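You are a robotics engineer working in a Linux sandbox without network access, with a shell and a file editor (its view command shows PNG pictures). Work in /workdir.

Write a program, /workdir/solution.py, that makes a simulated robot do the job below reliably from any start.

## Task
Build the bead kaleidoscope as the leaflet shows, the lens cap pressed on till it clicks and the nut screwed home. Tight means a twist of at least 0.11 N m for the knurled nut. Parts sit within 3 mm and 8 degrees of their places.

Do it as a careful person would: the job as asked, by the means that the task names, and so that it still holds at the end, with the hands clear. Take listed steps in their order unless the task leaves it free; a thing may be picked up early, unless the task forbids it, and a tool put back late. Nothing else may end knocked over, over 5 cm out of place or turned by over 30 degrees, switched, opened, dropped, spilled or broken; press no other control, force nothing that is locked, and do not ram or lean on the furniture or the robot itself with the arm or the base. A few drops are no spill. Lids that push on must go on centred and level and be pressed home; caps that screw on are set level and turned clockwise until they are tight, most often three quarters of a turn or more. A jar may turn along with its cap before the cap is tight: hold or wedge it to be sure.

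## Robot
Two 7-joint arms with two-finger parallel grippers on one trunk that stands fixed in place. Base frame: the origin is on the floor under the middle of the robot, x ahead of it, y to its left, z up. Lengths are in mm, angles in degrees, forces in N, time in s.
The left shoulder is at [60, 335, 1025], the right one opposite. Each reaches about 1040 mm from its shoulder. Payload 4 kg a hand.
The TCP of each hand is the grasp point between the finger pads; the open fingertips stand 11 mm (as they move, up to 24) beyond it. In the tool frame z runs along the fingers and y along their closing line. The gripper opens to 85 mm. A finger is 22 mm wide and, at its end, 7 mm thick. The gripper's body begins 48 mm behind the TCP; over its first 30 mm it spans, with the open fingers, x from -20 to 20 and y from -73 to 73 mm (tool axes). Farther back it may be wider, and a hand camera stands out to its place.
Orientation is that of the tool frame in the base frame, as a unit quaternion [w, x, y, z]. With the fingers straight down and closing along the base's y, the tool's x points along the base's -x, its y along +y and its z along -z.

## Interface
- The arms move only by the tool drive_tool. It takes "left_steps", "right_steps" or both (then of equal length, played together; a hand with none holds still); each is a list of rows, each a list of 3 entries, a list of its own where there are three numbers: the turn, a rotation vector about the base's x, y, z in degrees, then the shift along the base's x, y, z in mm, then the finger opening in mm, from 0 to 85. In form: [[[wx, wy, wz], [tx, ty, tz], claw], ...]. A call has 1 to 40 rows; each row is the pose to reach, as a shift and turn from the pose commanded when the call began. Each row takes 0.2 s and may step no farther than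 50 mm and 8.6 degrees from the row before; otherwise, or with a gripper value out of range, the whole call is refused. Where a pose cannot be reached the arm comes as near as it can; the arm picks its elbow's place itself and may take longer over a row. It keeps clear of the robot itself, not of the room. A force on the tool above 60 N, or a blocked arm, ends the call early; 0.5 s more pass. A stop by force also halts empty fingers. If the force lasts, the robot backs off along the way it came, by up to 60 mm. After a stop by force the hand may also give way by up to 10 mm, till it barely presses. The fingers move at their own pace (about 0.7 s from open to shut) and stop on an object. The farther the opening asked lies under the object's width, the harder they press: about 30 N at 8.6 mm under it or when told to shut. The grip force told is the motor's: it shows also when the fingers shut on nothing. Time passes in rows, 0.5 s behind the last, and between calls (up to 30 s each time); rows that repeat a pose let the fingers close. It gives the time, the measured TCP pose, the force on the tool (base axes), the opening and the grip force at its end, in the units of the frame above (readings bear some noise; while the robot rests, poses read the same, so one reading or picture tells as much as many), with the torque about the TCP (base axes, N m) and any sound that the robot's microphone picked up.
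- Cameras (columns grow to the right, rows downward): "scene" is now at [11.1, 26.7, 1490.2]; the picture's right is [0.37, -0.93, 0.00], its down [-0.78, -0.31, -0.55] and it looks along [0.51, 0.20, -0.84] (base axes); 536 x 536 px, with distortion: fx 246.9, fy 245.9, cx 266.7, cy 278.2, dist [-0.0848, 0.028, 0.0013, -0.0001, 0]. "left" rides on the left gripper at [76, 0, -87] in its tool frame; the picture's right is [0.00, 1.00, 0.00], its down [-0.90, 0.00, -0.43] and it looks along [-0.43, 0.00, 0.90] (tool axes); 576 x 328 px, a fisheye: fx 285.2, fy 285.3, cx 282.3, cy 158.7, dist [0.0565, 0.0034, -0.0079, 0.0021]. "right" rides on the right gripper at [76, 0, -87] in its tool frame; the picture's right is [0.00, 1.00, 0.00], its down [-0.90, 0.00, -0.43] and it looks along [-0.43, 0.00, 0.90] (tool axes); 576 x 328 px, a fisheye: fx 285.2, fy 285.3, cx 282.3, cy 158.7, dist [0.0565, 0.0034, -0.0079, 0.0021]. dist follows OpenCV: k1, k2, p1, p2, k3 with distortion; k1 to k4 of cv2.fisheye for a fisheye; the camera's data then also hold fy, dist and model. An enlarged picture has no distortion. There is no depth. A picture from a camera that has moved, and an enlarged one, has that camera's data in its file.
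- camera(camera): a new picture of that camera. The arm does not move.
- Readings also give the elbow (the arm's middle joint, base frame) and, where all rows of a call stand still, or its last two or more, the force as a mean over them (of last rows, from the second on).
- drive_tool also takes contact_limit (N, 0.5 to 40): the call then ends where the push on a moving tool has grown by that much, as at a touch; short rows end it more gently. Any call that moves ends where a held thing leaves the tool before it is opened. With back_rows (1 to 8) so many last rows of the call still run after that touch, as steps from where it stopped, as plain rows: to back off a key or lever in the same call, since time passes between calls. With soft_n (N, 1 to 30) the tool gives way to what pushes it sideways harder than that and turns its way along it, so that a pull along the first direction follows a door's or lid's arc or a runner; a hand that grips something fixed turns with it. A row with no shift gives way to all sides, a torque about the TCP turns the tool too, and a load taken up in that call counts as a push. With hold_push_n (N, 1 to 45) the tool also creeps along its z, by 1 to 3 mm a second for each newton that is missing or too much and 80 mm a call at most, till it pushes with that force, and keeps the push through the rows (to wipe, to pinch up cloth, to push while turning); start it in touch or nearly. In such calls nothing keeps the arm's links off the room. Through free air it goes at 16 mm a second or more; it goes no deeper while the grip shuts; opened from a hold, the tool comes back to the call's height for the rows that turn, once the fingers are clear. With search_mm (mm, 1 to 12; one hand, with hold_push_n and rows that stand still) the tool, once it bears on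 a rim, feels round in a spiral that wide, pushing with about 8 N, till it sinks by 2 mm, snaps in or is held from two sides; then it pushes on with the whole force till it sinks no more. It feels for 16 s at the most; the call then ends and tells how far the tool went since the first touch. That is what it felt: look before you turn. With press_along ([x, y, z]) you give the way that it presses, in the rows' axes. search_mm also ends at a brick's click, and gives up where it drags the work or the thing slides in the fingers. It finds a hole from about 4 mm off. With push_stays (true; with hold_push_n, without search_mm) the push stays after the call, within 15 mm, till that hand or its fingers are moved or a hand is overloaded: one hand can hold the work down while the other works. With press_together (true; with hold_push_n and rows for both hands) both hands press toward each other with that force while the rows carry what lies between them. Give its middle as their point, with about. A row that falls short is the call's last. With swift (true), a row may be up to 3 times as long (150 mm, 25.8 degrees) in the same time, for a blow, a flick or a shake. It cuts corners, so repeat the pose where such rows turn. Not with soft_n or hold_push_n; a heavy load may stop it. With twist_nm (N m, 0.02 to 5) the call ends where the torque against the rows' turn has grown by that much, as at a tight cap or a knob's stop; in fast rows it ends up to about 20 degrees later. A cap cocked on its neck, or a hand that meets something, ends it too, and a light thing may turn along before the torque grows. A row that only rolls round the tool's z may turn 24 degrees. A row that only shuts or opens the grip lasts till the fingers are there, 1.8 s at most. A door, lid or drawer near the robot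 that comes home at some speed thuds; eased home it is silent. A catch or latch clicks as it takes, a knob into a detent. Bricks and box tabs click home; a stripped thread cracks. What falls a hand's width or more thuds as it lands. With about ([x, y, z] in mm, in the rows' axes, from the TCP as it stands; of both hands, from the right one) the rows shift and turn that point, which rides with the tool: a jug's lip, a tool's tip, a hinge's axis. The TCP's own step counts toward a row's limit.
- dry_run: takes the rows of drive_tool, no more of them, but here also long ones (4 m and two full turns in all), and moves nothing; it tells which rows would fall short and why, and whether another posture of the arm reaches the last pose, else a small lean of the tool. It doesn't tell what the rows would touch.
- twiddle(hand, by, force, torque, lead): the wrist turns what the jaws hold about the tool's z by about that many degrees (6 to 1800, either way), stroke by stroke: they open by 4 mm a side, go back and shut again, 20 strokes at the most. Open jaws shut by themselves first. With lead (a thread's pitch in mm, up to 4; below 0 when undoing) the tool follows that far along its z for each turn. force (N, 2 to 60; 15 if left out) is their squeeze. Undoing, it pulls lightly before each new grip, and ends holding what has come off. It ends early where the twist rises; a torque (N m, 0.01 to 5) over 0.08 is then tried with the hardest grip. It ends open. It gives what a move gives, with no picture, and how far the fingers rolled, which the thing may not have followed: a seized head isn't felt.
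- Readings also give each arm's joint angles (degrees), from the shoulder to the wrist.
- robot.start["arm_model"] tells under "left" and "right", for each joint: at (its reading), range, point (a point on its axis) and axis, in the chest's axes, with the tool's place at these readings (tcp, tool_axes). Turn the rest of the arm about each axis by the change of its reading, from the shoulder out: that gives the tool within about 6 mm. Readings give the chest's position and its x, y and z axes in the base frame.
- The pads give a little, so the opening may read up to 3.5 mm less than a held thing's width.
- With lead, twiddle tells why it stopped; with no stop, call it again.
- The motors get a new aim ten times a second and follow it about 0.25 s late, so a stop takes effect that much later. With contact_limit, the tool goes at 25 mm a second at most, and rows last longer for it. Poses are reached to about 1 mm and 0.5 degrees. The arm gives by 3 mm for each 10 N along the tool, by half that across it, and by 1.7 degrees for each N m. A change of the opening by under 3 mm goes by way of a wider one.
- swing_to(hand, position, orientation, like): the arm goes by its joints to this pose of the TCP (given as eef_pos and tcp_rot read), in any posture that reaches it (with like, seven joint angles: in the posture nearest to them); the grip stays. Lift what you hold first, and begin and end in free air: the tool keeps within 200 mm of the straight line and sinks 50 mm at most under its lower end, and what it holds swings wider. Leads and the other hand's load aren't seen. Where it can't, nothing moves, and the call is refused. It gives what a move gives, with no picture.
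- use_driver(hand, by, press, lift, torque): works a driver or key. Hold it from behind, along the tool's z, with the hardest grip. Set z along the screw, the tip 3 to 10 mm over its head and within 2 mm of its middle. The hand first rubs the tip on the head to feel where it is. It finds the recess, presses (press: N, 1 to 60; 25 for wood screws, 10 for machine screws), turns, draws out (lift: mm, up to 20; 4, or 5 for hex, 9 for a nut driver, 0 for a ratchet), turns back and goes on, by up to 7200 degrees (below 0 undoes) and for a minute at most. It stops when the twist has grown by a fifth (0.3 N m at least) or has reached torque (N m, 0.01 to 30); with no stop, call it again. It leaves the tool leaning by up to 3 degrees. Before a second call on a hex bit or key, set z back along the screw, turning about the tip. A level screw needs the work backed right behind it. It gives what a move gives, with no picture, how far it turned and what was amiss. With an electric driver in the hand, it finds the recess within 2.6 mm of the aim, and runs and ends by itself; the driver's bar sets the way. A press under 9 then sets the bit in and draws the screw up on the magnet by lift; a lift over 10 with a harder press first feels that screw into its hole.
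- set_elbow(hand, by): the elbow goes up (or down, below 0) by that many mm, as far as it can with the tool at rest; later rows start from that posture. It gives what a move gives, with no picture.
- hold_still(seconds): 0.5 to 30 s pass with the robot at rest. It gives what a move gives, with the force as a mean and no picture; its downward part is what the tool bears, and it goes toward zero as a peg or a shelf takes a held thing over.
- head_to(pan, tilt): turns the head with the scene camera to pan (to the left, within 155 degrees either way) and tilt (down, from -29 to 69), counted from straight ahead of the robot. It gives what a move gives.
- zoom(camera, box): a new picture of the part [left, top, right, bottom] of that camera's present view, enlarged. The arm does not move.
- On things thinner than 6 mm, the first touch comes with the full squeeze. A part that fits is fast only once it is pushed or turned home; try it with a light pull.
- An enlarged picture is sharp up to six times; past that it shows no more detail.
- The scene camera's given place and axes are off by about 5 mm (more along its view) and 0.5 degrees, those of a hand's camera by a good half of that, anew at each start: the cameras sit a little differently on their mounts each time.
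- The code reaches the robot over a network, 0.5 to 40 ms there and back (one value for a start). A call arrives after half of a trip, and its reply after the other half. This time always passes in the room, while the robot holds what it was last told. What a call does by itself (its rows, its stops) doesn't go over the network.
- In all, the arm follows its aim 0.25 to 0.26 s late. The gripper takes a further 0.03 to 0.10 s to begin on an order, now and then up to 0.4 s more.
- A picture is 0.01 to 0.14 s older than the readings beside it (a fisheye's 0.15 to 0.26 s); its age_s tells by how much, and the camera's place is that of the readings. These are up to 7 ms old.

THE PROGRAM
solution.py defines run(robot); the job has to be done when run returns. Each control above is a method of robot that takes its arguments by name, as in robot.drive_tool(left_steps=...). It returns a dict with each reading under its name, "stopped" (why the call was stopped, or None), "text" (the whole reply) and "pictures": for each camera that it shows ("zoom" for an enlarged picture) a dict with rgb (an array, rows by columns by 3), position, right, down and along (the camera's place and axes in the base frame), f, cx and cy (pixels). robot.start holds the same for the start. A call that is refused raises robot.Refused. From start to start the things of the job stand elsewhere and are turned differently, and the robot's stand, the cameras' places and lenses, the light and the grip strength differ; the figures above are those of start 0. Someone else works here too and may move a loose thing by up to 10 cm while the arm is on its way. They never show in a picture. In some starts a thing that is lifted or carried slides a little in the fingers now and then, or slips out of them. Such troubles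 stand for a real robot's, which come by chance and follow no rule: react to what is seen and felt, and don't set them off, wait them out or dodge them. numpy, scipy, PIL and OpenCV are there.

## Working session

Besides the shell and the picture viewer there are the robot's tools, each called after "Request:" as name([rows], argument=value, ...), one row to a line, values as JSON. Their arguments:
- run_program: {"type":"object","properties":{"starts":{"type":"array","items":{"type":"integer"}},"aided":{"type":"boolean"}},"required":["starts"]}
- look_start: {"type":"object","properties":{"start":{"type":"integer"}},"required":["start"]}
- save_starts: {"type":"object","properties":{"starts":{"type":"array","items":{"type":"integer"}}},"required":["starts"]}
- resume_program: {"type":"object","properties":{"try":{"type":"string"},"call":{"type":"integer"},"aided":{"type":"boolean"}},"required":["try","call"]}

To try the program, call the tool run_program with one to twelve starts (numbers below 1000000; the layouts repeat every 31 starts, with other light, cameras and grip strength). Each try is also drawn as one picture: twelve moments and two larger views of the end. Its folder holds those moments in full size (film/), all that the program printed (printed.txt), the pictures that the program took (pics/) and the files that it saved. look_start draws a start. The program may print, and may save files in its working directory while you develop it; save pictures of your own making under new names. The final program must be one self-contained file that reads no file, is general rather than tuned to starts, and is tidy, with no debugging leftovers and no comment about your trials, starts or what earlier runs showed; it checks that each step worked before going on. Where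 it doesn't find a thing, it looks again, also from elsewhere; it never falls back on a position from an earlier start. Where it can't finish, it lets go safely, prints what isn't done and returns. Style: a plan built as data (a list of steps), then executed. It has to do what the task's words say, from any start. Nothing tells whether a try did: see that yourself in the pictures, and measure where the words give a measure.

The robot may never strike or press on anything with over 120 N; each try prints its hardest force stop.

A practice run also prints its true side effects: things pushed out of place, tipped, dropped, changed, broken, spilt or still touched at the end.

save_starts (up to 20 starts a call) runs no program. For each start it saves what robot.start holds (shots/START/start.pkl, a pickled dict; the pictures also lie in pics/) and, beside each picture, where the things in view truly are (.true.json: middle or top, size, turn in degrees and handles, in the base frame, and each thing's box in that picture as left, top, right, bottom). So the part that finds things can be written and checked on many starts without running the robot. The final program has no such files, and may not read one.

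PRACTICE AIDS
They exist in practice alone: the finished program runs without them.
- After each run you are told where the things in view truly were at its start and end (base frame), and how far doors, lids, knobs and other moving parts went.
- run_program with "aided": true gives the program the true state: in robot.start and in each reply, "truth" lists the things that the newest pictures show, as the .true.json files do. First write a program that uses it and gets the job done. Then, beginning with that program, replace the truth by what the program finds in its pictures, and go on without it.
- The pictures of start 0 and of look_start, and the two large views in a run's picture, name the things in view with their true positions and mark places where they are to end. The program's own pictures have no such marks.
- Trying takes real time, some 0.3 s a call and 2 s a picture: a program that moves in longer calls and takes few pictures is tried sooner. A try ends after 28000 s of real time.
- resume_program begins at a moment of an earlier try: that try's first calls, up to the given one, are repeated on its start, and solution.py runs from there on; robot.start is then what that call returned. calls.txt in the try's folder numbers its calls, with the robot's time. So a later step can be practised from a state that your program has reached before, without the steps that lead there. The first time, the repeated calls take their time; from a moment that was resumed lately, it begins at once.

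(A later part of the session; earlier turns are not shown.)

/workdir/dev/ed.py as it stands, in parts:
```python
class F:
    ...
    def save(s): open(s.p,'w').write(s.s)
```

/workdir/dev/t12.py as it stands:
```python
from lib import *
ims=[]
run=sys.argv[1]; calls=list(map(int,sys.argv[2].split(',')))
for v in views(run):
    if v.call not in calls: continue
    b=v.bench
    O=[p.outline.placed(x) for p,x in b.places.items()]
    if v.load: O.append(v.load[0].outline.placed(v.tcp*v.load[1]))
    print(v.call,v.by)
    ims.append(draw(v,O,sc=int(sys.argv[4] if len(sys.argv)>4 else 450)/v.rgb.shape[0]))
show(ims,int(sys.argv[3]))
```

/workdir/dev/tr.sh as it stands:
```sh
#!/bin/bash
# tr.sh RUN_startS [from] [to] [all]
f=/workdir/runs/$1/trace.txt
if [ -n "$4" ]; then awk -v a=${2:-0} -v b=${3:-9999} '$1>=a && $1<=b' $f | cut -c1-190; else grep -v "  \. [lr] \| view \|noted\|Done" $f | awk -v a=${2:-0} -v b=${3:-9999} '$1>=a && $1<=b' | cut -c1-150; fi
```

Request:
run_program(starts=[34,38,40,41,42,44,45,48,50,62,63,64], aided=true)

```text
start 34: the program ran to its end; ended at 675 s after 326 calls; force stops 0; side effects: none; picture: runs/022_start34/film.png
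truly, at the start (base frame, mm): kaleidoscope tube middle [702.0, 351.0, 817.0], turned 89.0 degrees; mirror prism middle [450.0, 433.0, 747.0], turned -141.0 degrees; spacer collar middle [625.0, 368.0, 746.0], turned 57.0 degrees; blue bead wheel middle [825.0, 200.0, 747.0], turned -47.0 degrees; red bead wheel middle [724.0, 108.0, 747.0], turned 79.0 degrees; lens cap middle [700.0, 236.0, 745.0], turned 126.0 degrees; knurled nut middle [518.0, 430.0, 746.0], turned 53.0 degrees; blue bead board middle [658.0, 298.0, 742.0], turned -47.0 degrees
truly, at the end (base frame, mm): kaleidoscope tube middle [589.0, 265.0, 817.0], turned 20.0 degrees; mirror prism middle [588.0, 263.0, 798.0], turned -71.0 degrees; spacer collar middle [613.0, 274.0, 844.0], turned 79.0 degrees; blue bead wheel middle [614.0, 274.0, 859.0], turned -17.0 degrees; red bead wheel middle [613.0, 274.0, 876.0], turned 121.0 degrees; lens cap middle [587.0, 265.0, 836.0], turned 132.0 degrees; knurled nut middle [614.0, 275.0, 893.0], turned 28.0 degrees; blue bead board middle [658.0, 298.0, 742.0], turned -47.0 degrees
89 set the lens cap on the tube: the lens cap is not where it was seen
228 start the knurled nut on its thread: the nut has not caught its thread
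twist 0.17 wall 2521

start 38: the program ran to its end; ended at 488 s after 239 calls; force stops 0; side effects: none; picture: runs/022_start38/film.png
truly, at the start (base frame, mm): kaleidoscope tube middle [715.0, 393.0, 817.0], turned 99.0 degrees; mirror prism middle [453.0, 500.0, 769.0], turned 110.0 degrees; spacer collar middle [577.0, 421.0, 746.0], turned -11.0 degrees; blue bead wheel middle [853.0, 221.0, 747.0], turned 9.0 degrees; red bead wheel middle [764.0, 132.0, 747.0], turned -172.0 degrees; lens cap middle [635.0, 272.0, 745.0], turned -53.0 degrees; knurled nut middle [590.0, 364.0, 746.0], turned -83.0 degrees
truly, at the end (base frame, mm): kaleidoscope tube middle [646.0, 251.0, 817.0], turned 30.0 degrees; mirror prism middle [644.0, 254.0, 798.0], turned 117.0 degrees; spacer collar middle [669.0, 264.0, 844.0], turned 3.0 degrees; blue bead wheel middle [669.0, 264.0, 859.0], turned 57.0 degrees; red bead wheel middle [669.0, 264.0, 876.0], turned -126.0 degrees; lens cap middle [645.0, 250.0, 836.0], turned -14.0 degrees; knurled nut middle [669.0, 264.0, 893.0], turned -49.0 degrees; blue bead board middle [672.0, 311.0, 742.0], turned -45.0 degrees
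103 put the blue wheel on the axle: the blue wheel is not where it was seen
twist 0.20 wall 2109

start 40: the program ran to its end; ended at 695 s after 303 calls; force stops 0; side effects: none; picture: runs/022_start40/film.png
truly, at the start (base frame, mm): kaleidoscope tube middle [737.0, 187.0, 817.0], turned -28.0 degrees; mirror prism middle [452.0, 425.0, 778.0], turned 130.0 degrees; spacer collar middle [561.0, 210.0, 737.0], turned -122.0 degrees; blue bead wheel middle [811.0, 251.0, 747.0], turned -46.0 degrees; red bead wheel middle [624.0, 282.0, 747.0], turned -56.0 degrees; lens cap middle [578.0, 528.0, 745.0], turned -85.0 degrees; knurled nut middle [687.0, 450.0, 746.0], turned 116.0 degrees; blue bead board middle [643.0, 346.0, 742.0], turned -46.0 degrees
truly, at the end (base frame, mm): kaleidoscope tube middle [604.0, 344.0, 817.0], turned 36.0 degrees; mirror prism middle [599.0, 346.0, 798.0], turned 126.0 degrees; spacer collar middle [625.0, 359.0, 844.0], turned -128.0 degrees; blue bead wheel middle [625.0, 360.0, 859.0], turned 2.0 degrees; red bead wheel middle [625.0, 360.0, 876.0], turned -12.0 degrees; lens cap middle [603.0, 344.0, 836.0], turned -10.0 degrees; knurled nut middle [625.0, 360.0, 899.0], turned 105.0 degrees
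23 stand the tube within easy reach: the left hand did not get through (stopped in row 3 (left hand): the held thing left the tool; the commanded pose is
250 start the knurled nut on its thread: the left hand did not get through (stopped in row 4 (left hand): the held thing left the tool; the commanded pose
ABORTED
twist 0.00 wall 2703

start 41: the program ran to its end; ended at 520 s after 245 calls; force stops 0; side effects: none; picture: runs/022_start41/film.png
truly, at the start (base frame, mm): kaleidoscope tube middle [598.0, 266.0, 817.0], turned 152.0 degrees; mirror prism middle [482.0, 389.0, 778.0], turned 40.0 degrees; spacer collar middle [495.0, 317.0, 746.0], turned 107.0 degrees; blue bead wheel middle [843.0, 215.0, 747.0], turned -167.0 degrees; red bead wheel middle [680.0, 167.0, 747.0], turned -100.0 degrees; lens cap middle [430.0, 484.0, 736.0], turned -1.0 degrees; knurled nut middle [751.0, 256.0, 746.0], turned 69.0 degrees
truly, at the end (base frame, mm): kaleidoscope tube middle [608.0, 290.0, 817.0], turned 33.0 degrees; mirror prism middle [608.0, 293.0, 798.0], turned 62.0 degrees; spacer collar middle [630.0, 305.0, 844.0], turned 101.0 degrees; blue bead wheel middle [629.0, 305.0, 859.0], turned -123.0 degrees; red bead wheel middle [629.0, 305.0, 876.0], turned -56.0 degrees; lens cap middle [606.0, 290.0, 836.0], turned 51.0 degrees; knurled nut middle [630.0, 305.0, 893.0], turned 46.0 degrees; blue bead board middle [661.0, 309.0, 742.0], turned -46.0 degrees
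twist 0.19 wall 2118

start 42: the program ran to its end; ended at 495 s after 255 calls; force stops 0; side effects: none; picture: runs/022_start42/film.png
truly, at the start (base frame, mm): kaleidoscope tube middle [693.0, 402.0, 817.0], turned -47.0 degrees; mirror prism middle [484.0, 459.0, 778.0], turned 85.0 degrees; spacer collar middle [639.0, 292.0, 746.0], turned 81.0 degrees; blue bead wheel middle [718.0, 143.0, 747.0], turned -64.0 degrees; red bead wheel middle [590.0, 353.0, 747.0], turned 128.0 degrees; lens cap middle [743.0, 335.0, 745.0], turned -180.0 degrees; knurled nut middle [812.0, 122.0, 746.0], turned -150.0 degrees; blue bead board middle [672.0, 312.0, 742.0], turned -46.0 degrees
truly, at the end (base frame, mm): kaleidoscope tube middle [657.0, 225.0, 817.0], turned 27.0 degrees; mirror prism middle [654.0, 228.0, 798.0], turned 118.0 degrees; spacer collar middle [680.0, 237.0, 844.0], turned 119.0 degrees; blue bead wheel middle [680.0, 236.0, 859.0], turned -56.0 degrees; red bead wheel middle [680.0, 237.0, 876.0], turned 156.0 degrees; lens cap middle [655.0, 224.0, 836.0], turned -152.0 degrees; knurled nut middle [680.0, 237.0, 893.0], turned -75.0 degrees; blue bead board middle [672.0, 312.0, 742.0], turned -46.0 degrees
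twist 0.18 wall 2061

start 44: the program ran to its end; ended at 529 s after 269 calls; force stops 0; side effects: none; picture: runs/022_start44/film.png
truly, at the start (base frame, mm): kaleidoscope tube middle [369.0, 514.0, 808.0], turned 81.0 degrees; mirror prism middle [653.0, 462.0, 778.0], turned 25.0 degrees; spacer collar middle [599.0, 375.0, 746.0], turned -30.0 degrees; blue bead wheel middle [800.0, 261.0, 747.0], turned -126.0 degrees; red bead wheel middle [675.0, 217.0, 747.0], turned 107.0 degrees; lens cap middle [514.0, 316.0, 745.0], turned 141.0 degrees; knurled nut middle [588.0, 425.0, 746.0], turned 75.0 degrees
truly, at the end (base frame, mm): kaleidoscope tube middle [510.0, 462.0, 817.0], turned 45.0 degrees; mirror prism middle [508.0, 465.0, 798.0], turned 80.0 degrees; spacer collar middle [529.0, 481.0, 844.0], turned 5.0 degrees; blue bead wheel middle [528.0, 481.0, 859.0], turned -69.0 degrees; red bead wheel middle [528.0, 481.0, 876.0], turned 161.0 degrees; lens cap middle [509.0, 461.0, 836.0], turned 147.0 degrees; knurled nut middle [528.0, 481.0, 893.0], turned 38.0 degrees; blue bead board middle [646.0, 330.0, 742.0], turned -44.0 degrees
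twist 0.19 wall 2140

start 45: the program ran to its end; ended at 552 s after 281 calls; force stops 0; side effects: none; picture: runs/022_start45/film.png
truly, at the start (base frame, mm): kaleidoscope tube middle [685.0, 277.0, 817.0], turned 155.0 degrees; mirror prism middle [440.0, 379.0, 778.0], turned 18.0 degrees; spacer collar middle [753.0, 363.0, 746.0], turned 73.0 degrees; blue bead wheel middle [851.0, 218.0, 747.0], turned -43.0 degrees; red bead wheel middle [747.0, 139.0, 747.0], turned -137.0 degrees; lens cap middle [676.0, 428.0, 745.0], turned -56.0 degrees; knurled nut middle [665.0, 363.0, 746.0], turned -146.0 degrees; blue bead board middle [678.0, 304.0, 742.0], turned -43.0 degrees
truly, at the end (base frame, mm): kaleidoscope tube middle [637.0, 242.0, 817.0], turned 18.0 degrees; mirror prism middle [634.0, 245.0, 798.0], turned 107.0 degrees; spacer collar middle [662.0, 251.0, 844.0], turned 90.0 degrees; blue bead wheel middle [663.0, 250.0, 859.0], turned -8.0 degrees; red bead wheel middle [662.0, 251.0, 876.0], turned -133.0 degrees; lens cap middle [636.0, 242.0, 836.0], turned -59.0 degrees; knurled nut middle [662.0, 250.0, 893.0], turned -123.0 degrees; blue bead board middle [678.0, 304.0, 742.0], turned -43.0 degrees
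76 set the lens cap on the tube: the lens cap is not where it was seen
135 put the blue wheel on the axle: the blue wheel slipped from the fingers
twist 0.18 wall 2259

start 48: the program ran to its end; ended at 637 s after 364 calls; force stops 0; side effects: none; picture: runs/022_start48/film.png
truly, at the start (base frame, mm): kaleidoscope tube middle [561.0, 330.0, 817.0], turned 49.0 degrees; mirror prism middle [864.0, 237.0, 778.0], turned 141.0 degrees; spacer collar middle [541.0, 515.0, 746.0], turned 97.0 degrees; blue bead wheel middle [743.0, 136.0, 747.0], turned -170.0 degrees; red bead wheel middle [632.0, 269.0, 747.0], turned -48.0 degrees; lens cap middle [479.0, 398.0, 745.0], turned -148.0 degrees; knurled nut middle [772.0, 278.0, 746.0], turned -122.0 degrees; kaleidoscope leaflet middle [816.0, 519.0, 863.0], turned -44.0 degrees; blue bead board middle [662.0, 322.0, 742.0], turned -45.0 degrees
truly, at the end (base frame, mm): kaleidoscope tube middle [594.0, 388.0, 817.0], turned 38.0 degrees; spacer collar middle [614.0, 404.0, 844.0], turned 165.0 degrees; blue bead wheel middle [615.0, 405.0, 859.0], turned -133.0 degrees; red bead wheel middle [615.0, 405.0, 876.0], turned 8.0 degrees; lens cap middle [592.0, 388.0, 836.0], turned -101.0 degrees; knurled nut middle [615.0, 405.0, 893.0], turned -74.0 degrees; blue bead board middle [662.0, 322.0, 742.0], turned -45.0 degrees
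54 set the lens cap on the tube: the lens cap is not where it was seen
147 put the blue wheel on the axle: the left hand did not get through (stopped in row 1 (left hand): the held thing left the tool; the commanded pose is n
192 put the red wheel on the axle: the left hand did not get through (stopped in row 7 (left hand): the held thing left the tool; the commanded pose is no
twist 0.18 wall 2516

start 50: the program ran to its end; ended at 539 s after 272 calls; force stops 0; side effects: none; picture: runs/022_start50/film.png
truly, at the start (base frame, mm): kaleidoscope tube middle [680.0, 402.0, 817.0], turned 30.0 degrees; mirror prism middle [579.0, 378.0, 778.0], turned -179.0 degrees; spacer collar middle [543.0, 290.0, 746.0], turned -150.0 degrees; blue bead wheel middle [752.0, 124.0, 747.0], turned 99.0 degrees; red bead wheel middle [737.0, 313.0, 747.0], turned 125.0 degrees; lens cap middle [641.0, 267.0, 745.0], turned -52.0 degrees; knurled nut middle [518.0, 390.0, 746.0], turned 86.0 degrees; kaleidoscope leaflet middle [776.0, 592.0, 863.0], turned -44.0 degrees
truly, at the end (base frame, mm): kaleidoscope tube middle [558.0, 473.0, 817.0], turned 43.0 degrees; mirror prism middle [553.0, 469.0, 798.0], turned -166.0 degrees; spacer collar middle [578.0, 491.0, 844.0], turned -147.0 degrees; blue bead wheel middle [577.0, 491.0, 859.0], turned 158.0 degrees; red bead wheel middle [577.0, 491.0, 876.0], turned 168.0 degrees; lens cap middle [557.0, 472.0, 836.0], turned -11.0 degrees; knurled nut middle [577.0, 491.0, 893.0], turned 128.0 degrees; blue bead board middle [672.0, 311.0, 742.0], turned -45.0 degrees
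54 set the lens cap on the tube: the lens cap is not where it was seen
172 start the knurled nut on its thread: the nut has not caught its thread
twist 0.19 wall 2271

start 62: the program ran to its end; ended at 444 s after 224 calls; force stops 0; side effects: none; picture: runs/022_start62/film.png
truly, at the start (base frame, mm): kaleidoscope tube middle [697.0, 292.0, 817.0], turned 35.0 degrees; mirror prism middle [635.0, 332.0, 778.0], turned 157.0 degrees; spacer collar middle [710.0, 368.0, 746.0], turned 74.0 degrees; blue bead wheel middle [823.0, 212.0, 747.0], turned 1.0 degrees; red bead wheel middle [741.0, 120.0, 747.0], turned -141.0 degrees; lens cap middle [590.0, 394.0, 745.0], turned 38.0 degrees; knurled nut middle [458.0, 442.0, 746.0], turned 115.0 degrees
truly, at the end (base frame, mm): kaleidoscope tube middle [656.0, 221.0, 817.0], turned 28.0 degrees; mirror prism middle [651.0, 219.0, 798.0], turned -179.0 degrees; spacer collar middle [680.0, 233.0, 844.0], turned 85.0 degrees; blue bead wheel middle [679.0, 233.0, 859.0], turned 6.0 degrees; red bead wheel middle [679.0, 233.0, 876.0], turned -128.0 degrees; lens cap middle [655.0, 220.0, 836.0], turned 43.0 degrees; knurled nut middle [680.0, 233.0, 893.0], turned -161.0 degrees; blue bead board middle [663.0, 325.0, 742.0], turned -47.0 degrees
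54 set the lens cap on the tube: the lens cap is not where it was seen
twist 0.19 wall 1930

start 63: the program ran to its end; ended at 288 s after 154 calls; force stops 0; side effects: none; picture: runs/022_start63/film.png
truly, at the start (base frame, mm): kaleidoscope tube middle [730.0, 286.0, 817.0], turned -28.0 degrees; mirror prism middle [569.0, 420.0, 778.0], turned -24.0 degrees; spacer collar middle [774.0, 338.0, 746.0], turned 73.0 degrees; blue bead wheel middle [657.0, 218.0, 747.0], turned -147.0 degrees; red bead wheel middle [764.0, 124.0, 747.0], turned -174.0 degrees; lens cap middle [726.0, 398.0, 745.0], turned -71.0 degrees; knurled nut middle [676.0, 462.0, 746.0], turned -120.0 degrees; blue bead board middle [672.0, 311.0, 742.0], turned -45.0 degrees
truly, at the end (base frame, mm): kaleidoscope tube middle [569.0, 311.0, 817.0], turned 25.0 degrees; mirror prism middle [571.0, 309.0, 798.0], turned -5.0 degrees; spacer collar middle [774.0, 338.0, 746.0], turned 73.0 degrees; blue bead wheel middle [657.0, 219.0, 747.0], turned -147.0 degrees; red bead wheel middle [764.0, 124.0, 747.0], turned -174.0 degrees; lens cap middle [569.0, 311.0, 841.0], turned -95.0 degrees; knurled nut middle [676.0, 462.0, 746.0], turned -120.0 degrees; blue bead board middle [672.0, 311.0, 742.0], turned -45.0 degrees; kaleidoscope leaflet middle [894.0, 482.0, 863.0], turned -44.0 degrees
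101 set the lens cap on the tube: the lens cap is nowhere to be seen
154 set the lens cap on the tube: the tube is nowhere to be seen
ABORTED
twist 0.00 wall 1913

start 64: the program ran to its end; ended at 467 s after 243 calls; force stops 0; side effects: none; picture: runs/022_start64/film.png
truly, at the start (base frame, mm): kaleidoscope tube middle [549.0, 524.0, 817.0], turned 100.0 degrees; mirror prism middle [465.0, 363.0, 778.0], turned -146.0 degrees; blue bead wheel middle [761.0, 177.0, 747.0], turned -54.0 degrees; red bead wheel middle [646.0, 238.0, 747.0], turned 79.0 degrees; lens cap middle [563.0, 409.0, 745.0], turned 58.0 degrees; knurled nut middle [625.0, 338.0, 746.0], turned 106.0 degrees; blue bead board middle [638.0, 335.0, 742.0], turned -49.0 degrees
truly, at the end (base frame, mm): kaleidoscope tube middle [510.0, 485.0, 817.0], turned 46.0 degrees; mirror prism middle [507.0, 480.0, 798.0], turned -103.0 degrees; spacer collar middle [528.0, 504.0, 844.0], turned 24.0 degrees; blue bead wheel middle [529.0, 504.0, 859.0], turned -1.0 degrees; red bead wheel middle [529.0, 503.0, 876.0], turned 132.0 degrees; lens cap middle [509.0, 484.0, 836.0], turned 63.0 degrees; knurled nut middle [529.0, 504.0, 893.0], turned 152.0 degrees; blue bead board middle [638.0, 335.0, 742.0], turned -49.0 degrees
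twist 0.18 wall 1953
```

```bash
cd /workdir/dev && ./tr.sh 022_start63 52 72 all | grep -v view | cut -c1-160; echo; ./tr.sh 022_start40 0 400 | cut -c1-140 | awk '$1>150'; for s in 34 50; do ./tr.sh 022_start$s 0 999 all | grep -B13 "not caught" | cut -c1-150; echo; done
```

```text
 52  105  532  . l 6 [722.3, 392.2, 932.1] F [-0.3, 0.8, -0.3] Tz 0.02 w 57.3 0.1 j [ 12  41   7  79  37  45 -80]  
 53  111  538  . l 7 (conta, 6) [723.0, 393.6, 789.3] F [-0.4, -0.5, -0.7] Tz -0.02 w 57.3 0.1 j [ 15  54  13  84  43  30 -95]  
 54  111  574 close True lens cap [726.3 398.4 739.3] 0 (err, ([0.3, 0.4, 0.3]), , tilt, 0)
 55  113  575  . l 2 [723.4, 392.4, 783.8] F [-0.6, -0.4, 0.8] Tz -0.02 w 57.3 0.1 j [ 15  55  13  84  43  29 -95]  
 56  115  577  . l 7 (conta, 4) [723.1, 393.3, 765.3] F [0.8, 0.7, 0.6] Tz -0.02 w 57.3 0.0 j [ 16  57  15  84  43  27 -97]  
 57  116  579  . l 2 [722.9, 393.6, 765.8] F [0.2, -0.4, 0.9] Tz 0.05 w 41.6 20.8 j [ 16  57  15  84  43  28 -97]  
 58  117  581  . l 4 [722.7, 393.9, 775.5] F [0.3, 0.4, -0.2] Tz 0.0 w 41.6 20.1 j [ 16  56  14  84  43  28 -96]  
 58  117  581 TOOK lens cap p36 l2 t0 y50 [-10.9   0.   24.8] w 41.6
 59  119  589  . l 7 [720.3, 391.0, 944.6] F [0.9, -0.1, 0.1] Tz -0.04 w 41.6 20.8 j [ 11  40   6  78  37  47 -80]  
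 60  121  592  . l 9 [527.2, 291.4, 940.7] F [-0.6, -0.3, 0.2] Tz -0.01 w 41.6 21.0 j [ 28  16   9 123  60  26 -97]  
 61  121  614 load [-10.4  -0.3  25.2] moved [ 0.4 -0.3  0.3] [532.9 294.4 914.2] -25 (err, ([-0.1,  0.4,  0.2]), , tilt, 0)
 61  121  614 seat [567.9 311.1 739.3] match 0.88 [567.9 311.1 739.3] 25 (err, ([0.6, 0.9, 0.3]), 0, tilt, 0)
 62  123  616  . l 5 [562.0, 307.6, 938.4] F [-0.4, 0.3, -0.3] Tz -0.01 w 41.6 20.5 j [ 23  19   8 118  57  24 -90]  
 63  127  623  . l 4 (conta, 3) [561.6, 308.3, 873.5] F [-0.1, -0.4, 0.3] Tz -0.03 w 41.6 20.2 j [  36   29   26  123   80   10 -118]  
 64  128  624  . l 2 [563.4, 307.8, 876.4] F [-0.6, -0.4, -0.5] Tz 0.01 w 41.6 20.4 j [  35   29   25  123   78   11 -116]  
 65  130  628  . l 18 (conta, 3) [563.1, 307.2, 865.5] F [-0.8, -0.7, -0.6] Tz 0.0 w 41.6 20.5 j [  38   31   29  124   86    8 -125] in row 10 (left hand): the
 66  131  635  . l 2 [563.0, 308.3, 869.2] F [0.6, -0.9, -0.1] Tz -0.02 w 41.6 20.4 j [  37   30   28  123   83    9 -122]  
 67  133  639  . l 13 (conta, 3) [563.0, 308.6, 861.1] F [-0.6, -0.2, -0.3] Tz 0.0 w 41.6 20.7 j [  38   32   30  124   93    8 -132] in row 7 (left hand): the 
 67  133  639 lowered True height 95.3 (([569., 311., 828.]), -95.0, 13) (([567.3, 310.2, 739. ]), 25.0, 0)
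 68  134  642  . l 2 [562.9, 308.1, 861.0] F [-0.5, 1.3, 0.5] Tz -0.01 w 53.6 0.0 j [  39   32   30  124   92    8 -131]  
 69  136  643  . l 4 [562.9, 309.1, 941.8] F [0.6, 0.0, -0.1] Tz 0.04 w 53.6 0.1 j [ 20  19   4 118  58  26 -91]  
 70  137  645  . l 4 [498.6, 275.6, 948.8] F [0.0, 0.0, -0.4] Tz 0.04 w 85.2 0.1 j [ 14  15  -8 116  37  39 -78]  
 72  139  670  . l 3 [471.1, 263.8, 948.6] F [0.2, -0.3, -0.4] Tz -0.03 w 85.2 0.0 j [ 16  12  -9 120  38  38 -80]  

151  300 1448 load [-14.1   0.   33.3] moved [-1.   0.   1.1] [544.8 391.2 913.2] 38 (err, ([-0.2,  0.2,  0.2]), , tilt, 1)
151  300 1448 seat [606.3 424.1 740.1] match 0.78 [581.1 410.4 740.1] 29 (err, ([-1.3,  0.3,  1.1]), -1, tilt, 0)
155  311 1467 lowered True height 127.4 (([606., 424., 867.]), -20.0, 1) (([582.4, 410.1, 739. ]), 29.0, 0)
159  314 1502 SEATED red wheel True [581.1 410.6 740.1] 28 (err, ([-1.3,  0.5,  1.1]), -1, tilt, 0) (([606., 424., 868.]), -20.0, 0)
161  317 1532 found knurled nut [687.2 450.2 740.1] 0 (err, ([0.2, 0.2, 1.1]), , tilt, 0)
161  317 1532 NO ROOM knurled nut
163  320 1567 TUBE [581.3 410.2 740.1] 29 (err, ([-1.1,  0.1,  1.1]), 0, tilt, 0)
174  342 1625 TUBE [598.3 374.6 740.1] 29 (err, ([0.9, 0.6, 1.1]), -1, tilt, 0)
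176  344 1654 found knurled nut [686.5 450.6 740.1] 0 (err, ([-0.5,  0.6,  1.1]), , tilt, 0)
176  344 1655 NO ROOM knurled nut
178  347 1692 TUBE [597.7 373.7 740.1] 31 (err, ([ 0.3, -0.4,  1.1]), 1, tilt, 0)
189  369 1748 TUBE [596.3 339.7 740.1] 30 (err, ([-0.1,  0.6,  1.1]), 0, tilt, 0)
191  371 1771 found knurled nut [687.2 450.3 740.1] 0 (err, ([0.2, 0.3, 1.1]), , tilt, 0)
194  382 1797 close True knurled nut [686.7 449.7 740.1] 0 (err, ([-0.3, -0.3,  1.1]), , tilt, 0)
198  388 1804 TOOK knurled nut p36 l6 t0 y-20 [-13.    0.   30.2] w 26.0
203  402 1827 PUT [621.1 220.9 772.3]
206  406 1850 found knurled nut [627.4 218.6 740.1] 0 (err, ([-0.6, -0.4,  1.1]), , tilt, 0)
209  415 1881 close True knurled nut [628.1 219.  740.1] 0 (err, ([ 0.1, -0. ,  1.1]), , tilt, 0)
213  421 1888 TOOK knurled nut p0 l2 t0 y40 [-0.9  0.  26. ] w 26.2
216  425 1918 load [-0.2  0.1 32. ] moved [0.7 0.1 6. ] [601.3 342.5 910. ] -10 (err, ([1.3, 0.5, 3. ]), , tilt, 1)
216  425 1918 seat [621.8 353.4 740.1] match 0.79 [597.1 339.  740.1] 30 (err, ([ 0.7, -0.1,  1.1]), 0, tilt, 0)
223  437 1965 load [-0.1  0.2 32. ] moved [ 0.1  0.1 -0. ] [603.  341.6 915.1] -10 (err, ([1. , 0.6, 2.1]), , tilt, 1)
223  437 1965 seat [621.9 354.  740.1] match 0.80 [597.2 339.6 740.1] 30 (err, ([0.8, 0.5, 1.1]), 0, tilt, 0)
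246  472 2072 lowered False height 154.5 (([622., 353., 892.]), 103.0, 0) (([597.4, 340.1, 739. ]), 30.0, 0)
249  474 2092 load [ 0.4  0.2 32. ] moved [0.4 0.  0. ] [603.3 342.6 909.3] -10 (err, ([ 0.3, -0.4,  7.3]), , tilt, 12)
249  474 2092 seat [626.8 350.5 740.1] match 0.43 [602.1 336.1 740.1] 30 (err, ([10.6, -2.9, -2.9]), -3, tilt, 12)
250  476 2099 ## start the knurled nut on its thread: the left hand did not get through (stopped in row 4 (left hand): the held thing left t
257  487 2127 TUBE [601.6 343.1 740.1] 35 (err, ([-0.9,  0.2,  1.1]), -1, tilt, 0)
219  444 1885  . r 2 [581.4, 259.2, 790.4] F [-0.8, 1.1, 0.1] Tz -0.02 w 34.1 36.8 j [ 36  68 -19  92  -3 -47  20]  
220  445 1887  . l 2 [588.0, 265.0, 940.4] F [-0.1, 0.2, -0.1] Tz -0.01 w 26.3 33.9 j [ -18   44  -49   76 -148  -74  127]  
221  445 1909 view 40 line_up
221  445 1910 load [ 1.1  0.1 25.1] moved [ 0.9  0.2 -0. ] [589.  265.1 915.3] 13 (err, ([1. , 0.1, 1.3]), , tilt, 1)
221  445 1910 seat [613.6 275.3 740.1] match 0.83 [587.1 264.4 740.1] 22 (err, ([ 0.8, -1. ,  1.1]), 2, tilt, 0)
222  447 1915  . l 3 [610.3, 275.0, 939.1] F [-0.1, 0.3, -0.2] Tz -0.01 w 26.3 33.6 j [ -18   46  -48   71 -147  -76  129]  
223  448 1918  . l 2 (conta, 3) [610.8, 275.2, 933.0] F [1.0, -0.3, 0.2] Tz -0.02 w 26.3 33.5 j [ -18   47  -48   72 -147  -76  129]  
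224  449 1920  . l 2 [612.9, 274.5, 935.0] F [0.7, 0.3, -0.4] Tz 0.05 w 26.3 33.8 j [ -18   47  -48   71 -147  -76  129]  
225  452 1928  . l 20 (conta, 3) [613.2, 274.7, 917.8] F [-0.6, 0.1, -3.3] Tz 0.03 w 26.3 32.9 j [ -18   48  -48   72 -146  -74  128] in row 12 (left 
225  452 1928 lowered True height 152.6 (([613., 274., 892.]), 64.0, 0) (([586.3, 264.4, 739. ]), 20.0, 0)
226  455 1938  . l 14 [614.2, 274.2, 920.3] F [0.3, 0.7, 0.3] Tz -0.01 w 26.3 33.4 j [  -9   42  -29   73 -159  -69   26]  
227  461 1962  . l 36 (twist, 0.08) [614.0, 275.6, 920.3] F [-0.1, -0.7, 1.7] Tz 0.03 w 26.3 33.5 j [ -21   83 -116   71  -89 -118  176]  
228  464 1969  . l 11 (conta, 3.0) [613.4, 275.8, 925.6] F [-0.5, -0.5, -0.2] Tz 0.0 w 26.3 33.4 j [ -21   82 -116   71  -89 -118  176]  
228  464 1969 ## start the knurled nut on its thread: the nut has not caught its thread

163  316 1504  . r 2 [553.3, 464.7, 792.2] F [0.2, -0.5, 0.4] Tz 0.0 w 33.7 26.8 j [ 52  79 -16  53  -9 -20  24]  
164  317 1507  . l 2 [560.8, 473.9, 940.0] F [0.3, 0.0, -0.6] Tz -0.01 w 25.5 22.8 j [ -7  34  16  80  -9  67 -15]  
165  317 1531 view 33 line_up
165  317 1532 load [ 1.1 -0.1 25.4] moved [ 0.1 -0.1  0. ] [561.5 474.8 914.6] 29 (err, ([0.5, 0.8, 1.6]), , tilt, 0)
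165  317 1532 seat [581.  489.8 740.1] match 0.84 [558.6 472.  740.1] 39 (err, ([1.1, 0.1, 1.1]), 2, tilt, 0)
166  318 1537  . l 3 [579.8, 488.9, 938.4] F [0.9, -0.1, -0.7] Tz 0.0 w 25.5 23.4 j [ -8  37  16  75 -10  69 -14]  
167  319 1540  . l 2 (conta, 3) [579.0, 488.6, 932.3] F [-1.3, -0.1, -0.8] Tz -0.02 w 25.5 23.3 j [ -8  37  16  76 -10  68 -14]  
168  320 1542  . l 2 [580.7, 489.1, 934.2] F [0.2, -0.4, -0.2] Tz 0.01 w 25.5 22.9 j [ -8  37  16  75 -10  69 -14]  
169  323 1552  . l 20 (conta, 3) [581.1, 488.9, 919.0] F [-1.2, -0.4, -1.0] Tz -0.02 w 25.5 22.9 j [ -8  38  16  77 -10  67 -14] in row 12 (left hand)
169  323 1552 lowered True height 153.5 (([581., 489., 892.]), 113.0, 0) (([557.5, 471.9, 739. ]), 37.0, 0)
170  326 1569  . l 15 [583.5, 490.2, 921.7] F [-1.8, -0.7, 0.9] Tz -0.02 w 25.5 23.0 j [   6   43   44   76  -30   73 -117]  
171  334 1602  . l 36 (twist, 0.08) [583.2, 492.1, 921.4] F [-1.5, -3.1, 1.7] Tz -0.03 w 25.5 22.5 j [-31  41 -25  75  17  68 129]  
172  337 1610  . l 11 (conta, 3.0) [582.5, 492.3, 925.4] F [0.2, 0.4, -0.6] Tz -0.01 w 25.5 23.1 j [-31  40 -25  75  17  68 128]  
172  337 1610 ## start the knurled nut on its thread: the nut has not caught its thread
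```

```bash
cd /workdir/dev && ./tr.sh 022_start63 70 82 all | grep view; python3 t12.py 022_start63 61,73,75 3 420; cp ../pics/m.png /tmp/m1.png; python3 t12.py 022_start40 223,249,257 3 420; python3 -c "
from PIL import Image; import numpy as np
a,b=[np.array(Image.open(f)) for f in ('/tmp/m1.png','/workdir/pics/m.png')]; w=max(a.shape[1],b.shape[1])
Image.fromarray(np.vstack([np.pad(x,((0,0),(0,w-x.shape[1]),(0,0))) for x in (a,b)])).save('/workdir/pics/m.png')"
```

```text
 71  137  668 view 14 look_at_tube
 73  139  695 view 15 look_at_tube
 75  141  724 view 16 overlook
 77  146  757 view 17 overlook
 79  150  791 view 18 overlook
 81  155  827 view 19 overlook
61 line_up
73 look_at_tube
75 overlook
223 line_up
249 line_up
257 look_at_tube
```

View /workdir/pics/m.png

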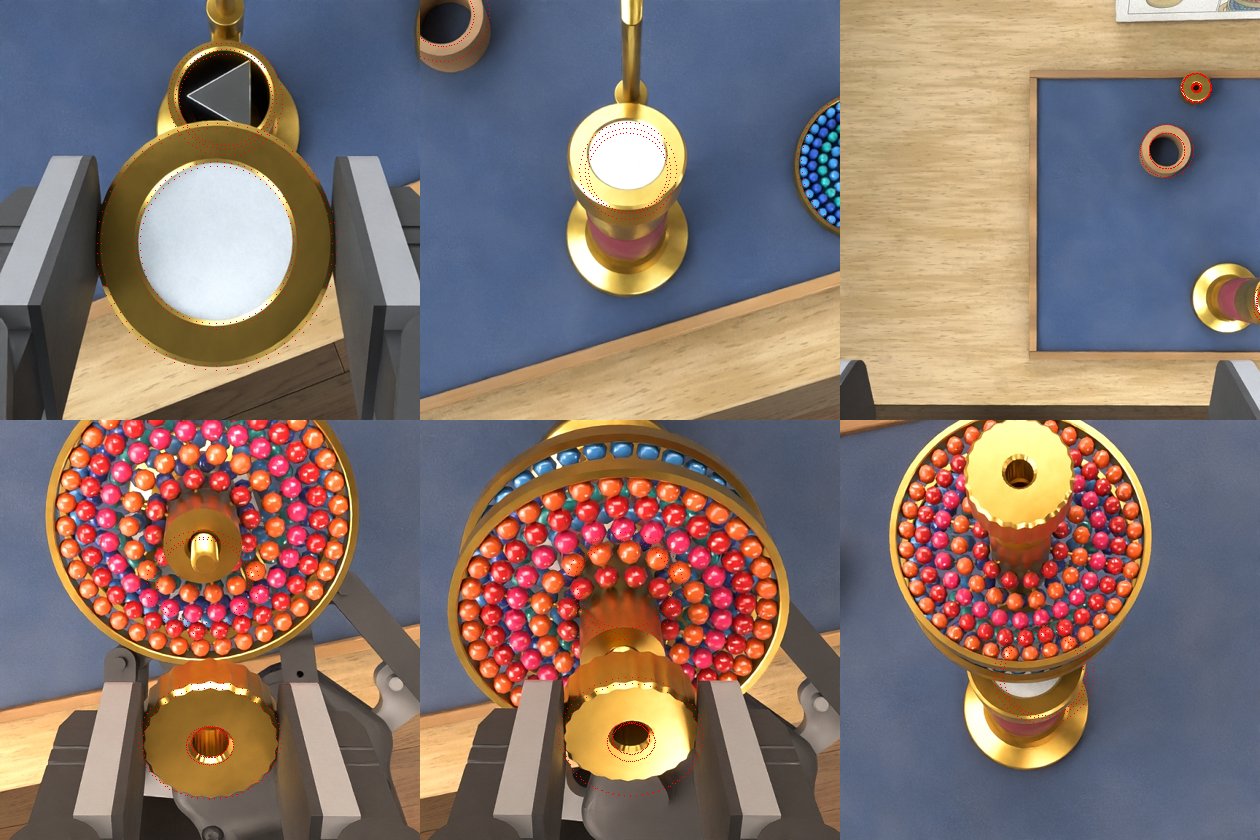

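```bash
cd /workdir/dev; wc -l src/*.py; cat src/10_geometry.py src/40_hand.py
```

```text
  101 src/10_geometry.py
  236 src/20_vision.py
   31 src/30_board.py
  185 src/35_parts.py
  174 src/38_bench.py
  146 src/40_hand.py
   87 src/50_grasps.py
  617 src/60_builder.py
 1577 total
from copy import copy
from dataclasses import dataclass
from functools import lru_cache
from itertools import product

import cv2
import numpy as np
from scipy.optimize import minimize
from scipy.spatial.transform import Rotation

UP = np.array([0.0, 0.0, 1.0])


class Trouble(Exception):
    """A step did not work out; it may be tried again."""


# ---------------------------------------------------------------- geometry

def heading(yaw):
    return np.array([np.cos(np.radians(yaw)), np.sin(np.radians(yaw)), 0.0])


def bearing(vector):
    return float(np.degrees(np.arctan2(vector[1], vector[0])))


def wrap(angle, period=360.0):
    return (angle + period / 2) % period - period / 2


def turn(vector):
    """Rotation matrix of a rotation vector in degrees."""
    return cv2.Rodrigues(np.radians(np.asarray(vector, float)))[0]


def turn_of(matrix):
    return Rotation.from_matrix(matrix).as_rotvec(degrees=True)


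def unit(vector):
    return vector / np.linalg.norm(vector, axis=-1, keepdims=True)


def flat(vector):
    """Length in the horizontal plane."""
    return np.linalg.norm(np.asarray(vector)[..., :2], axis=-1)


def tool_frame(yaw, pitch):
    """Fingers down, leaning toward yaw by pitch, the camera on that side."""
    ahead = heading(yaw)
    c, s = np.cos(np.radians(pitch)), np.sin(np.radians(pitch))
    x, z = c * ahead + s * UP, s * ahead - c * UP
    return np.stack([x, np.cross(z, x), z], axis=1)


@dataclass
class Pose:
    """A place and three axes. A part's place is the middle of its underside."""
    at: np.ndarray
    axes: np.ndarray

    def __call__(self, points):
        return np.asarray(points, float) @ self.axes.T + self.at

    def __mul__(self, other):
        return Pose(self(other.at), self.axes @ other.axes)

    def inverse(self):
        return Pose(-self.axes.T @ self.at, self.axes.T)

    def shifted(self, by):
        return Pose(self.at + by, self.axes)

    def turned(self, angle, pivot):
        """Turned anticlockwise about the upright axis through pivot."""
        axes = turn([0, 0, angle])
        return Pose(pivot + axes @ (self.at - pivot), axes @ self.axes)

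    @property
    def yaw(self):
        return bearing(self.axes[:, 0])

    @property
    def tilt(self):
        return float(np.degrees(np.arccos(np.clip(self.axes[2, 2], -1, 1))))


def standing(at, yaw=0.0):
    return Pose(np.array(at, float), turn([0, 0, yaw]))


def tool_yaw(tool):
    return bearing(tool.axes[:, 1]) + 90


def angle_between(one, other):
    return float(np.linalg.norm(turn_of(one.axes @ other.axes.T)))


# ---------------------------------------------------------------- the arms

WRIST_BEHIND_TCP = 309.0
WRIST_NEAREST, WRIST_FARTHEST = 275.0, 712.0


def fingertip(opening):
    """How far the fingertips stand beyond the TCP."""
    return float(np.interp(opening, [0, 14, 28, 40, 56, 70, 85], [23.8, 24.2, 23.7, 22.4, 19.5, 15.8, 10.8]))


def finger_corners(opening):
    corners = np.array([[x, opening / 2 + y, z] for x in (-12.5, 12.5) for y, z in
                        ((-1.5, -40), (-1.5, fingertip(opening) + 1.5), (9, fingertip(opening) + 1.5), (24, -40))])
    return corners, corners * [1, -1, 1]


@lru_cache(None)
def hand_bulk(opening):
    """Points that fill the fingers, the gripper, its camera and the wrist, in the tool frame."""
    y, tip = opening / 2, fingertip(opening)
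    boxes = [((-11, 11), (y, y + 7.5), (tip - 19, tip), 4), ((-11, 11), (y, y + 15), (tip - 38, tip - 19), 7),
             ((-17, 17), (y, y + 32), (tip - 60, tip - 38), 9), ((-20, 20), (0, 70), (-95, -48), 10),
             ((-38, 38), (0, 43), (-142, -80), 14), ((-46, 46), (0, 46), (-310, -142), 23),
             ((55, 95), (0, 18), (-110, -72), 10), ((40, 85), (0, 47), (-190, -140), 16)]
    half = np.vstack([list(product(*(np.linspace(a, b, int((b - a) / step) + 2) for a, b in sides)))
                      for *sides, step in boxes])
    return np.vstack([half, half * [1, -1, 1]])


def between(start, goal, shares):
    twist = turn_of(goal.axes @ start.axes.T)
    return [Pose(start.at + share * (goal.at - start.at), turn(share * twist) @ start.axes) for share in shares]


class Hand:
    """One arm and its gripper. aim is the pose last commanded, pose the one last measured."""

    def __init__(self, robot, side):
        self.robot, self.side, self.sounds = robot, side, ""
        self.shoulder = np.add(robot.start["chest position"], robot.start["arm_model"][side]["point"][1])
        self.read(robot.start)
        self.aim, self.opening = self.pose, min(self.width, 85.0)

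    def read(self, reply):
        def value(name):
            return np.array(reply[f"{self.side}_{name}"], float)
        self.pose = Pose(value("eef_pos"), Rotation.from_quat(np.roll(value("tcp_rot"), -1)).as_matrix())
        self.force, self.torque = value("contact_force"), value("wrist_torque")
        self.width, self.joints = float(value("gripper_width")), value("joint angles")
        self.stopped = reply["stopped"]
        self.sounds += str(reply.get("heard", ""))

    def azimuth(self, point):
        return bearing(point - self.shoulder)

    def wrist_distance(self, pose):
        return float(np.linalg.norm(pose([0, 0, -WRIST_BEHIND_TCP]) - self.shoulder))

    def reaches(self, *poses):
        return all(WRIST_NEAREST <= self.wrist_distance(pose) <= WRIST_FARTHEST for pose in poses)

    def within_reach(self, pose):
        """The pose, moved level toward or away from the shoulder as far as it takes."""
        outward = heading(self.azimuth(pose([0, 0, -WRIST_BEHIND_TCP])))
        options = (pose.shifted(way * by * outward) for by in range(0, 600, 4) for way in (1, -1))
        return next((option for option in options if self.reaches(option)), pose)

    def drive(self, poses, **options):
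        """One call through these poses. True if it ran to its end."""
        rows = [[turn_of(pose.axes @ self.aim.axes.T).tolist(), (pose.at - self.aim.at).tolist(), float(self.opening)]
                for pose in poses]
        self.read(self.robot.drive_tool(**{f"{self.side}_steps": rows}, **options))
        off = max(np.linalg.norm(self.pose.at - poses[-1].at), 2 * angle_between(self.pose, poses[-1]))
        arrived = not self.stopped and (off < 3.5 or np.linalg.norm(self.force) > 6)
        self.aim = poses[-1] if arrived else self.pose
        return arrived

    def move(self, goal, step=45.0, **options):
        """A straight move that starts and ends softly, at most step mm a row. True if it arrived."""
        count = int(np.pi / 2 * max(np.linalg.norm(goal.at - self.aim.at) / step, angle_between(self.aim, goal) / 8)) + 1
        poses = between(self.aim, goal, (1 - np.cos(np.arange(1, count + 1) * np.pi / count)) / 2) + [goal]
        return all(self.drive(poses[first:first + 40], **options) for first in range(0, len(poses), 40))

    def go(self, goal, **options):
        if not (self.move(goal, **options) or not self.stopped and self.move(goal, **options)):
            raise Trouble(f"the {self.side} hand did not get through ({self.stopped or 'out of reach'})")

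    def steer(self, goal):
        """A short move that makes up for the gap between the commanded and the measured place."""
        self.drive([goal.shifted(self.aim.at - self.pose.at)] * 2)

    def feel(self, by, step, limit=3.0):
        """A slow, even move that ends at a touch. True if it touched."""
        count = min(40, int(np.linalg.norm(by) / step) + 1)
        poses = between(self.aim, self.aim.shifted(by), np.arange(1, count + 1) / count)
        return not self.drive(poses, contact_limit=limit)

    def roll(self, angle, pivot, step, lead=0.0, **options):
        """Turn clockwise about an upright axis, sinking by lead mm a turn. Returns the angle turned."""
        start, before = self.aim, self.pose
        angles = np.linspace(0, angle, int(abs(angle) / step) + 2)[1:]
        poses = [start.turned(-a, pivot).shifted(-lead * a / 360 * UP) for a in angles]
        if self.drive(poses, **options):
            return angle
        return np.sign(angle) * ((np.sign(angle) * (tool_yaw(before) - tool_yaw(self.pose)) + 5) % 360 - 5)

    def set_fingers(self, opening):
        self.opening = float(np.clip(opening, 0, 85))
        self.drive([self.aim] * 2)

    def swing(self, goal, like):
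        """Go by the joints, into the posture nearest to like."""
        quaternion = np.roll(Rotation.from_matrix(goal.axes).as_quat(), 1)
        self.read(self.robot.swing_to(hand=self.side, position=goal.at.tolist(),
                                      orientation=quaternion.tolist(), like=[float(a) for a in like]))
        self.aim = self.pose
        self.go(goal)

    def swing_elbow_up(self, goal):
        ahead = self.azimuth(goal.at)
        self.swing(goal, [-ahead, 20, 0, 100, 0, 45, wrap(ahead - tool_yaw(goal))])


class Eye:
    """The camera on a hand."""

    def __init__(self, hand):
        self.hand, self.lens = hand, hand.robot.start["pictures"][hand.side]
        self.mount = measure_mount(self.lens)
        self.offset = (given_pose(self.lens) * MOUNT.inverse()).at - hand.pose.at

    def zoom(self, points, margin=6):
        """An enlarged picture that holds these points."""
        pixels = View(self.lens, self.hand.pose * self.mount).project(points).reshape(-1, 2)
        size = np.array(self.lens["rgb"].shape[1::-1])
        half = np.clip(np.ptp(pixels, axis=0).max() / 2 + margin, 48, size.min() / 2)
        middle = np.clip((pixels.min(axis=0) + pixels.max(axis=0)) / 2, half, size - half)
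        box = [int(edge) for edge in (*(middle - half), *(middle + half))]
        picture = self.hand.robot.zoom(camera=self.hand.side, box=box)["pictures"]["zoom"]
        view = View(picture, (given_pose(picture) * MOUNT.inverse() * self.mount).shifted(-self.offset))
        for finger in finger_corners(self.hand.width):
            view.hide(self.hand.pose(finger))
        return view
```

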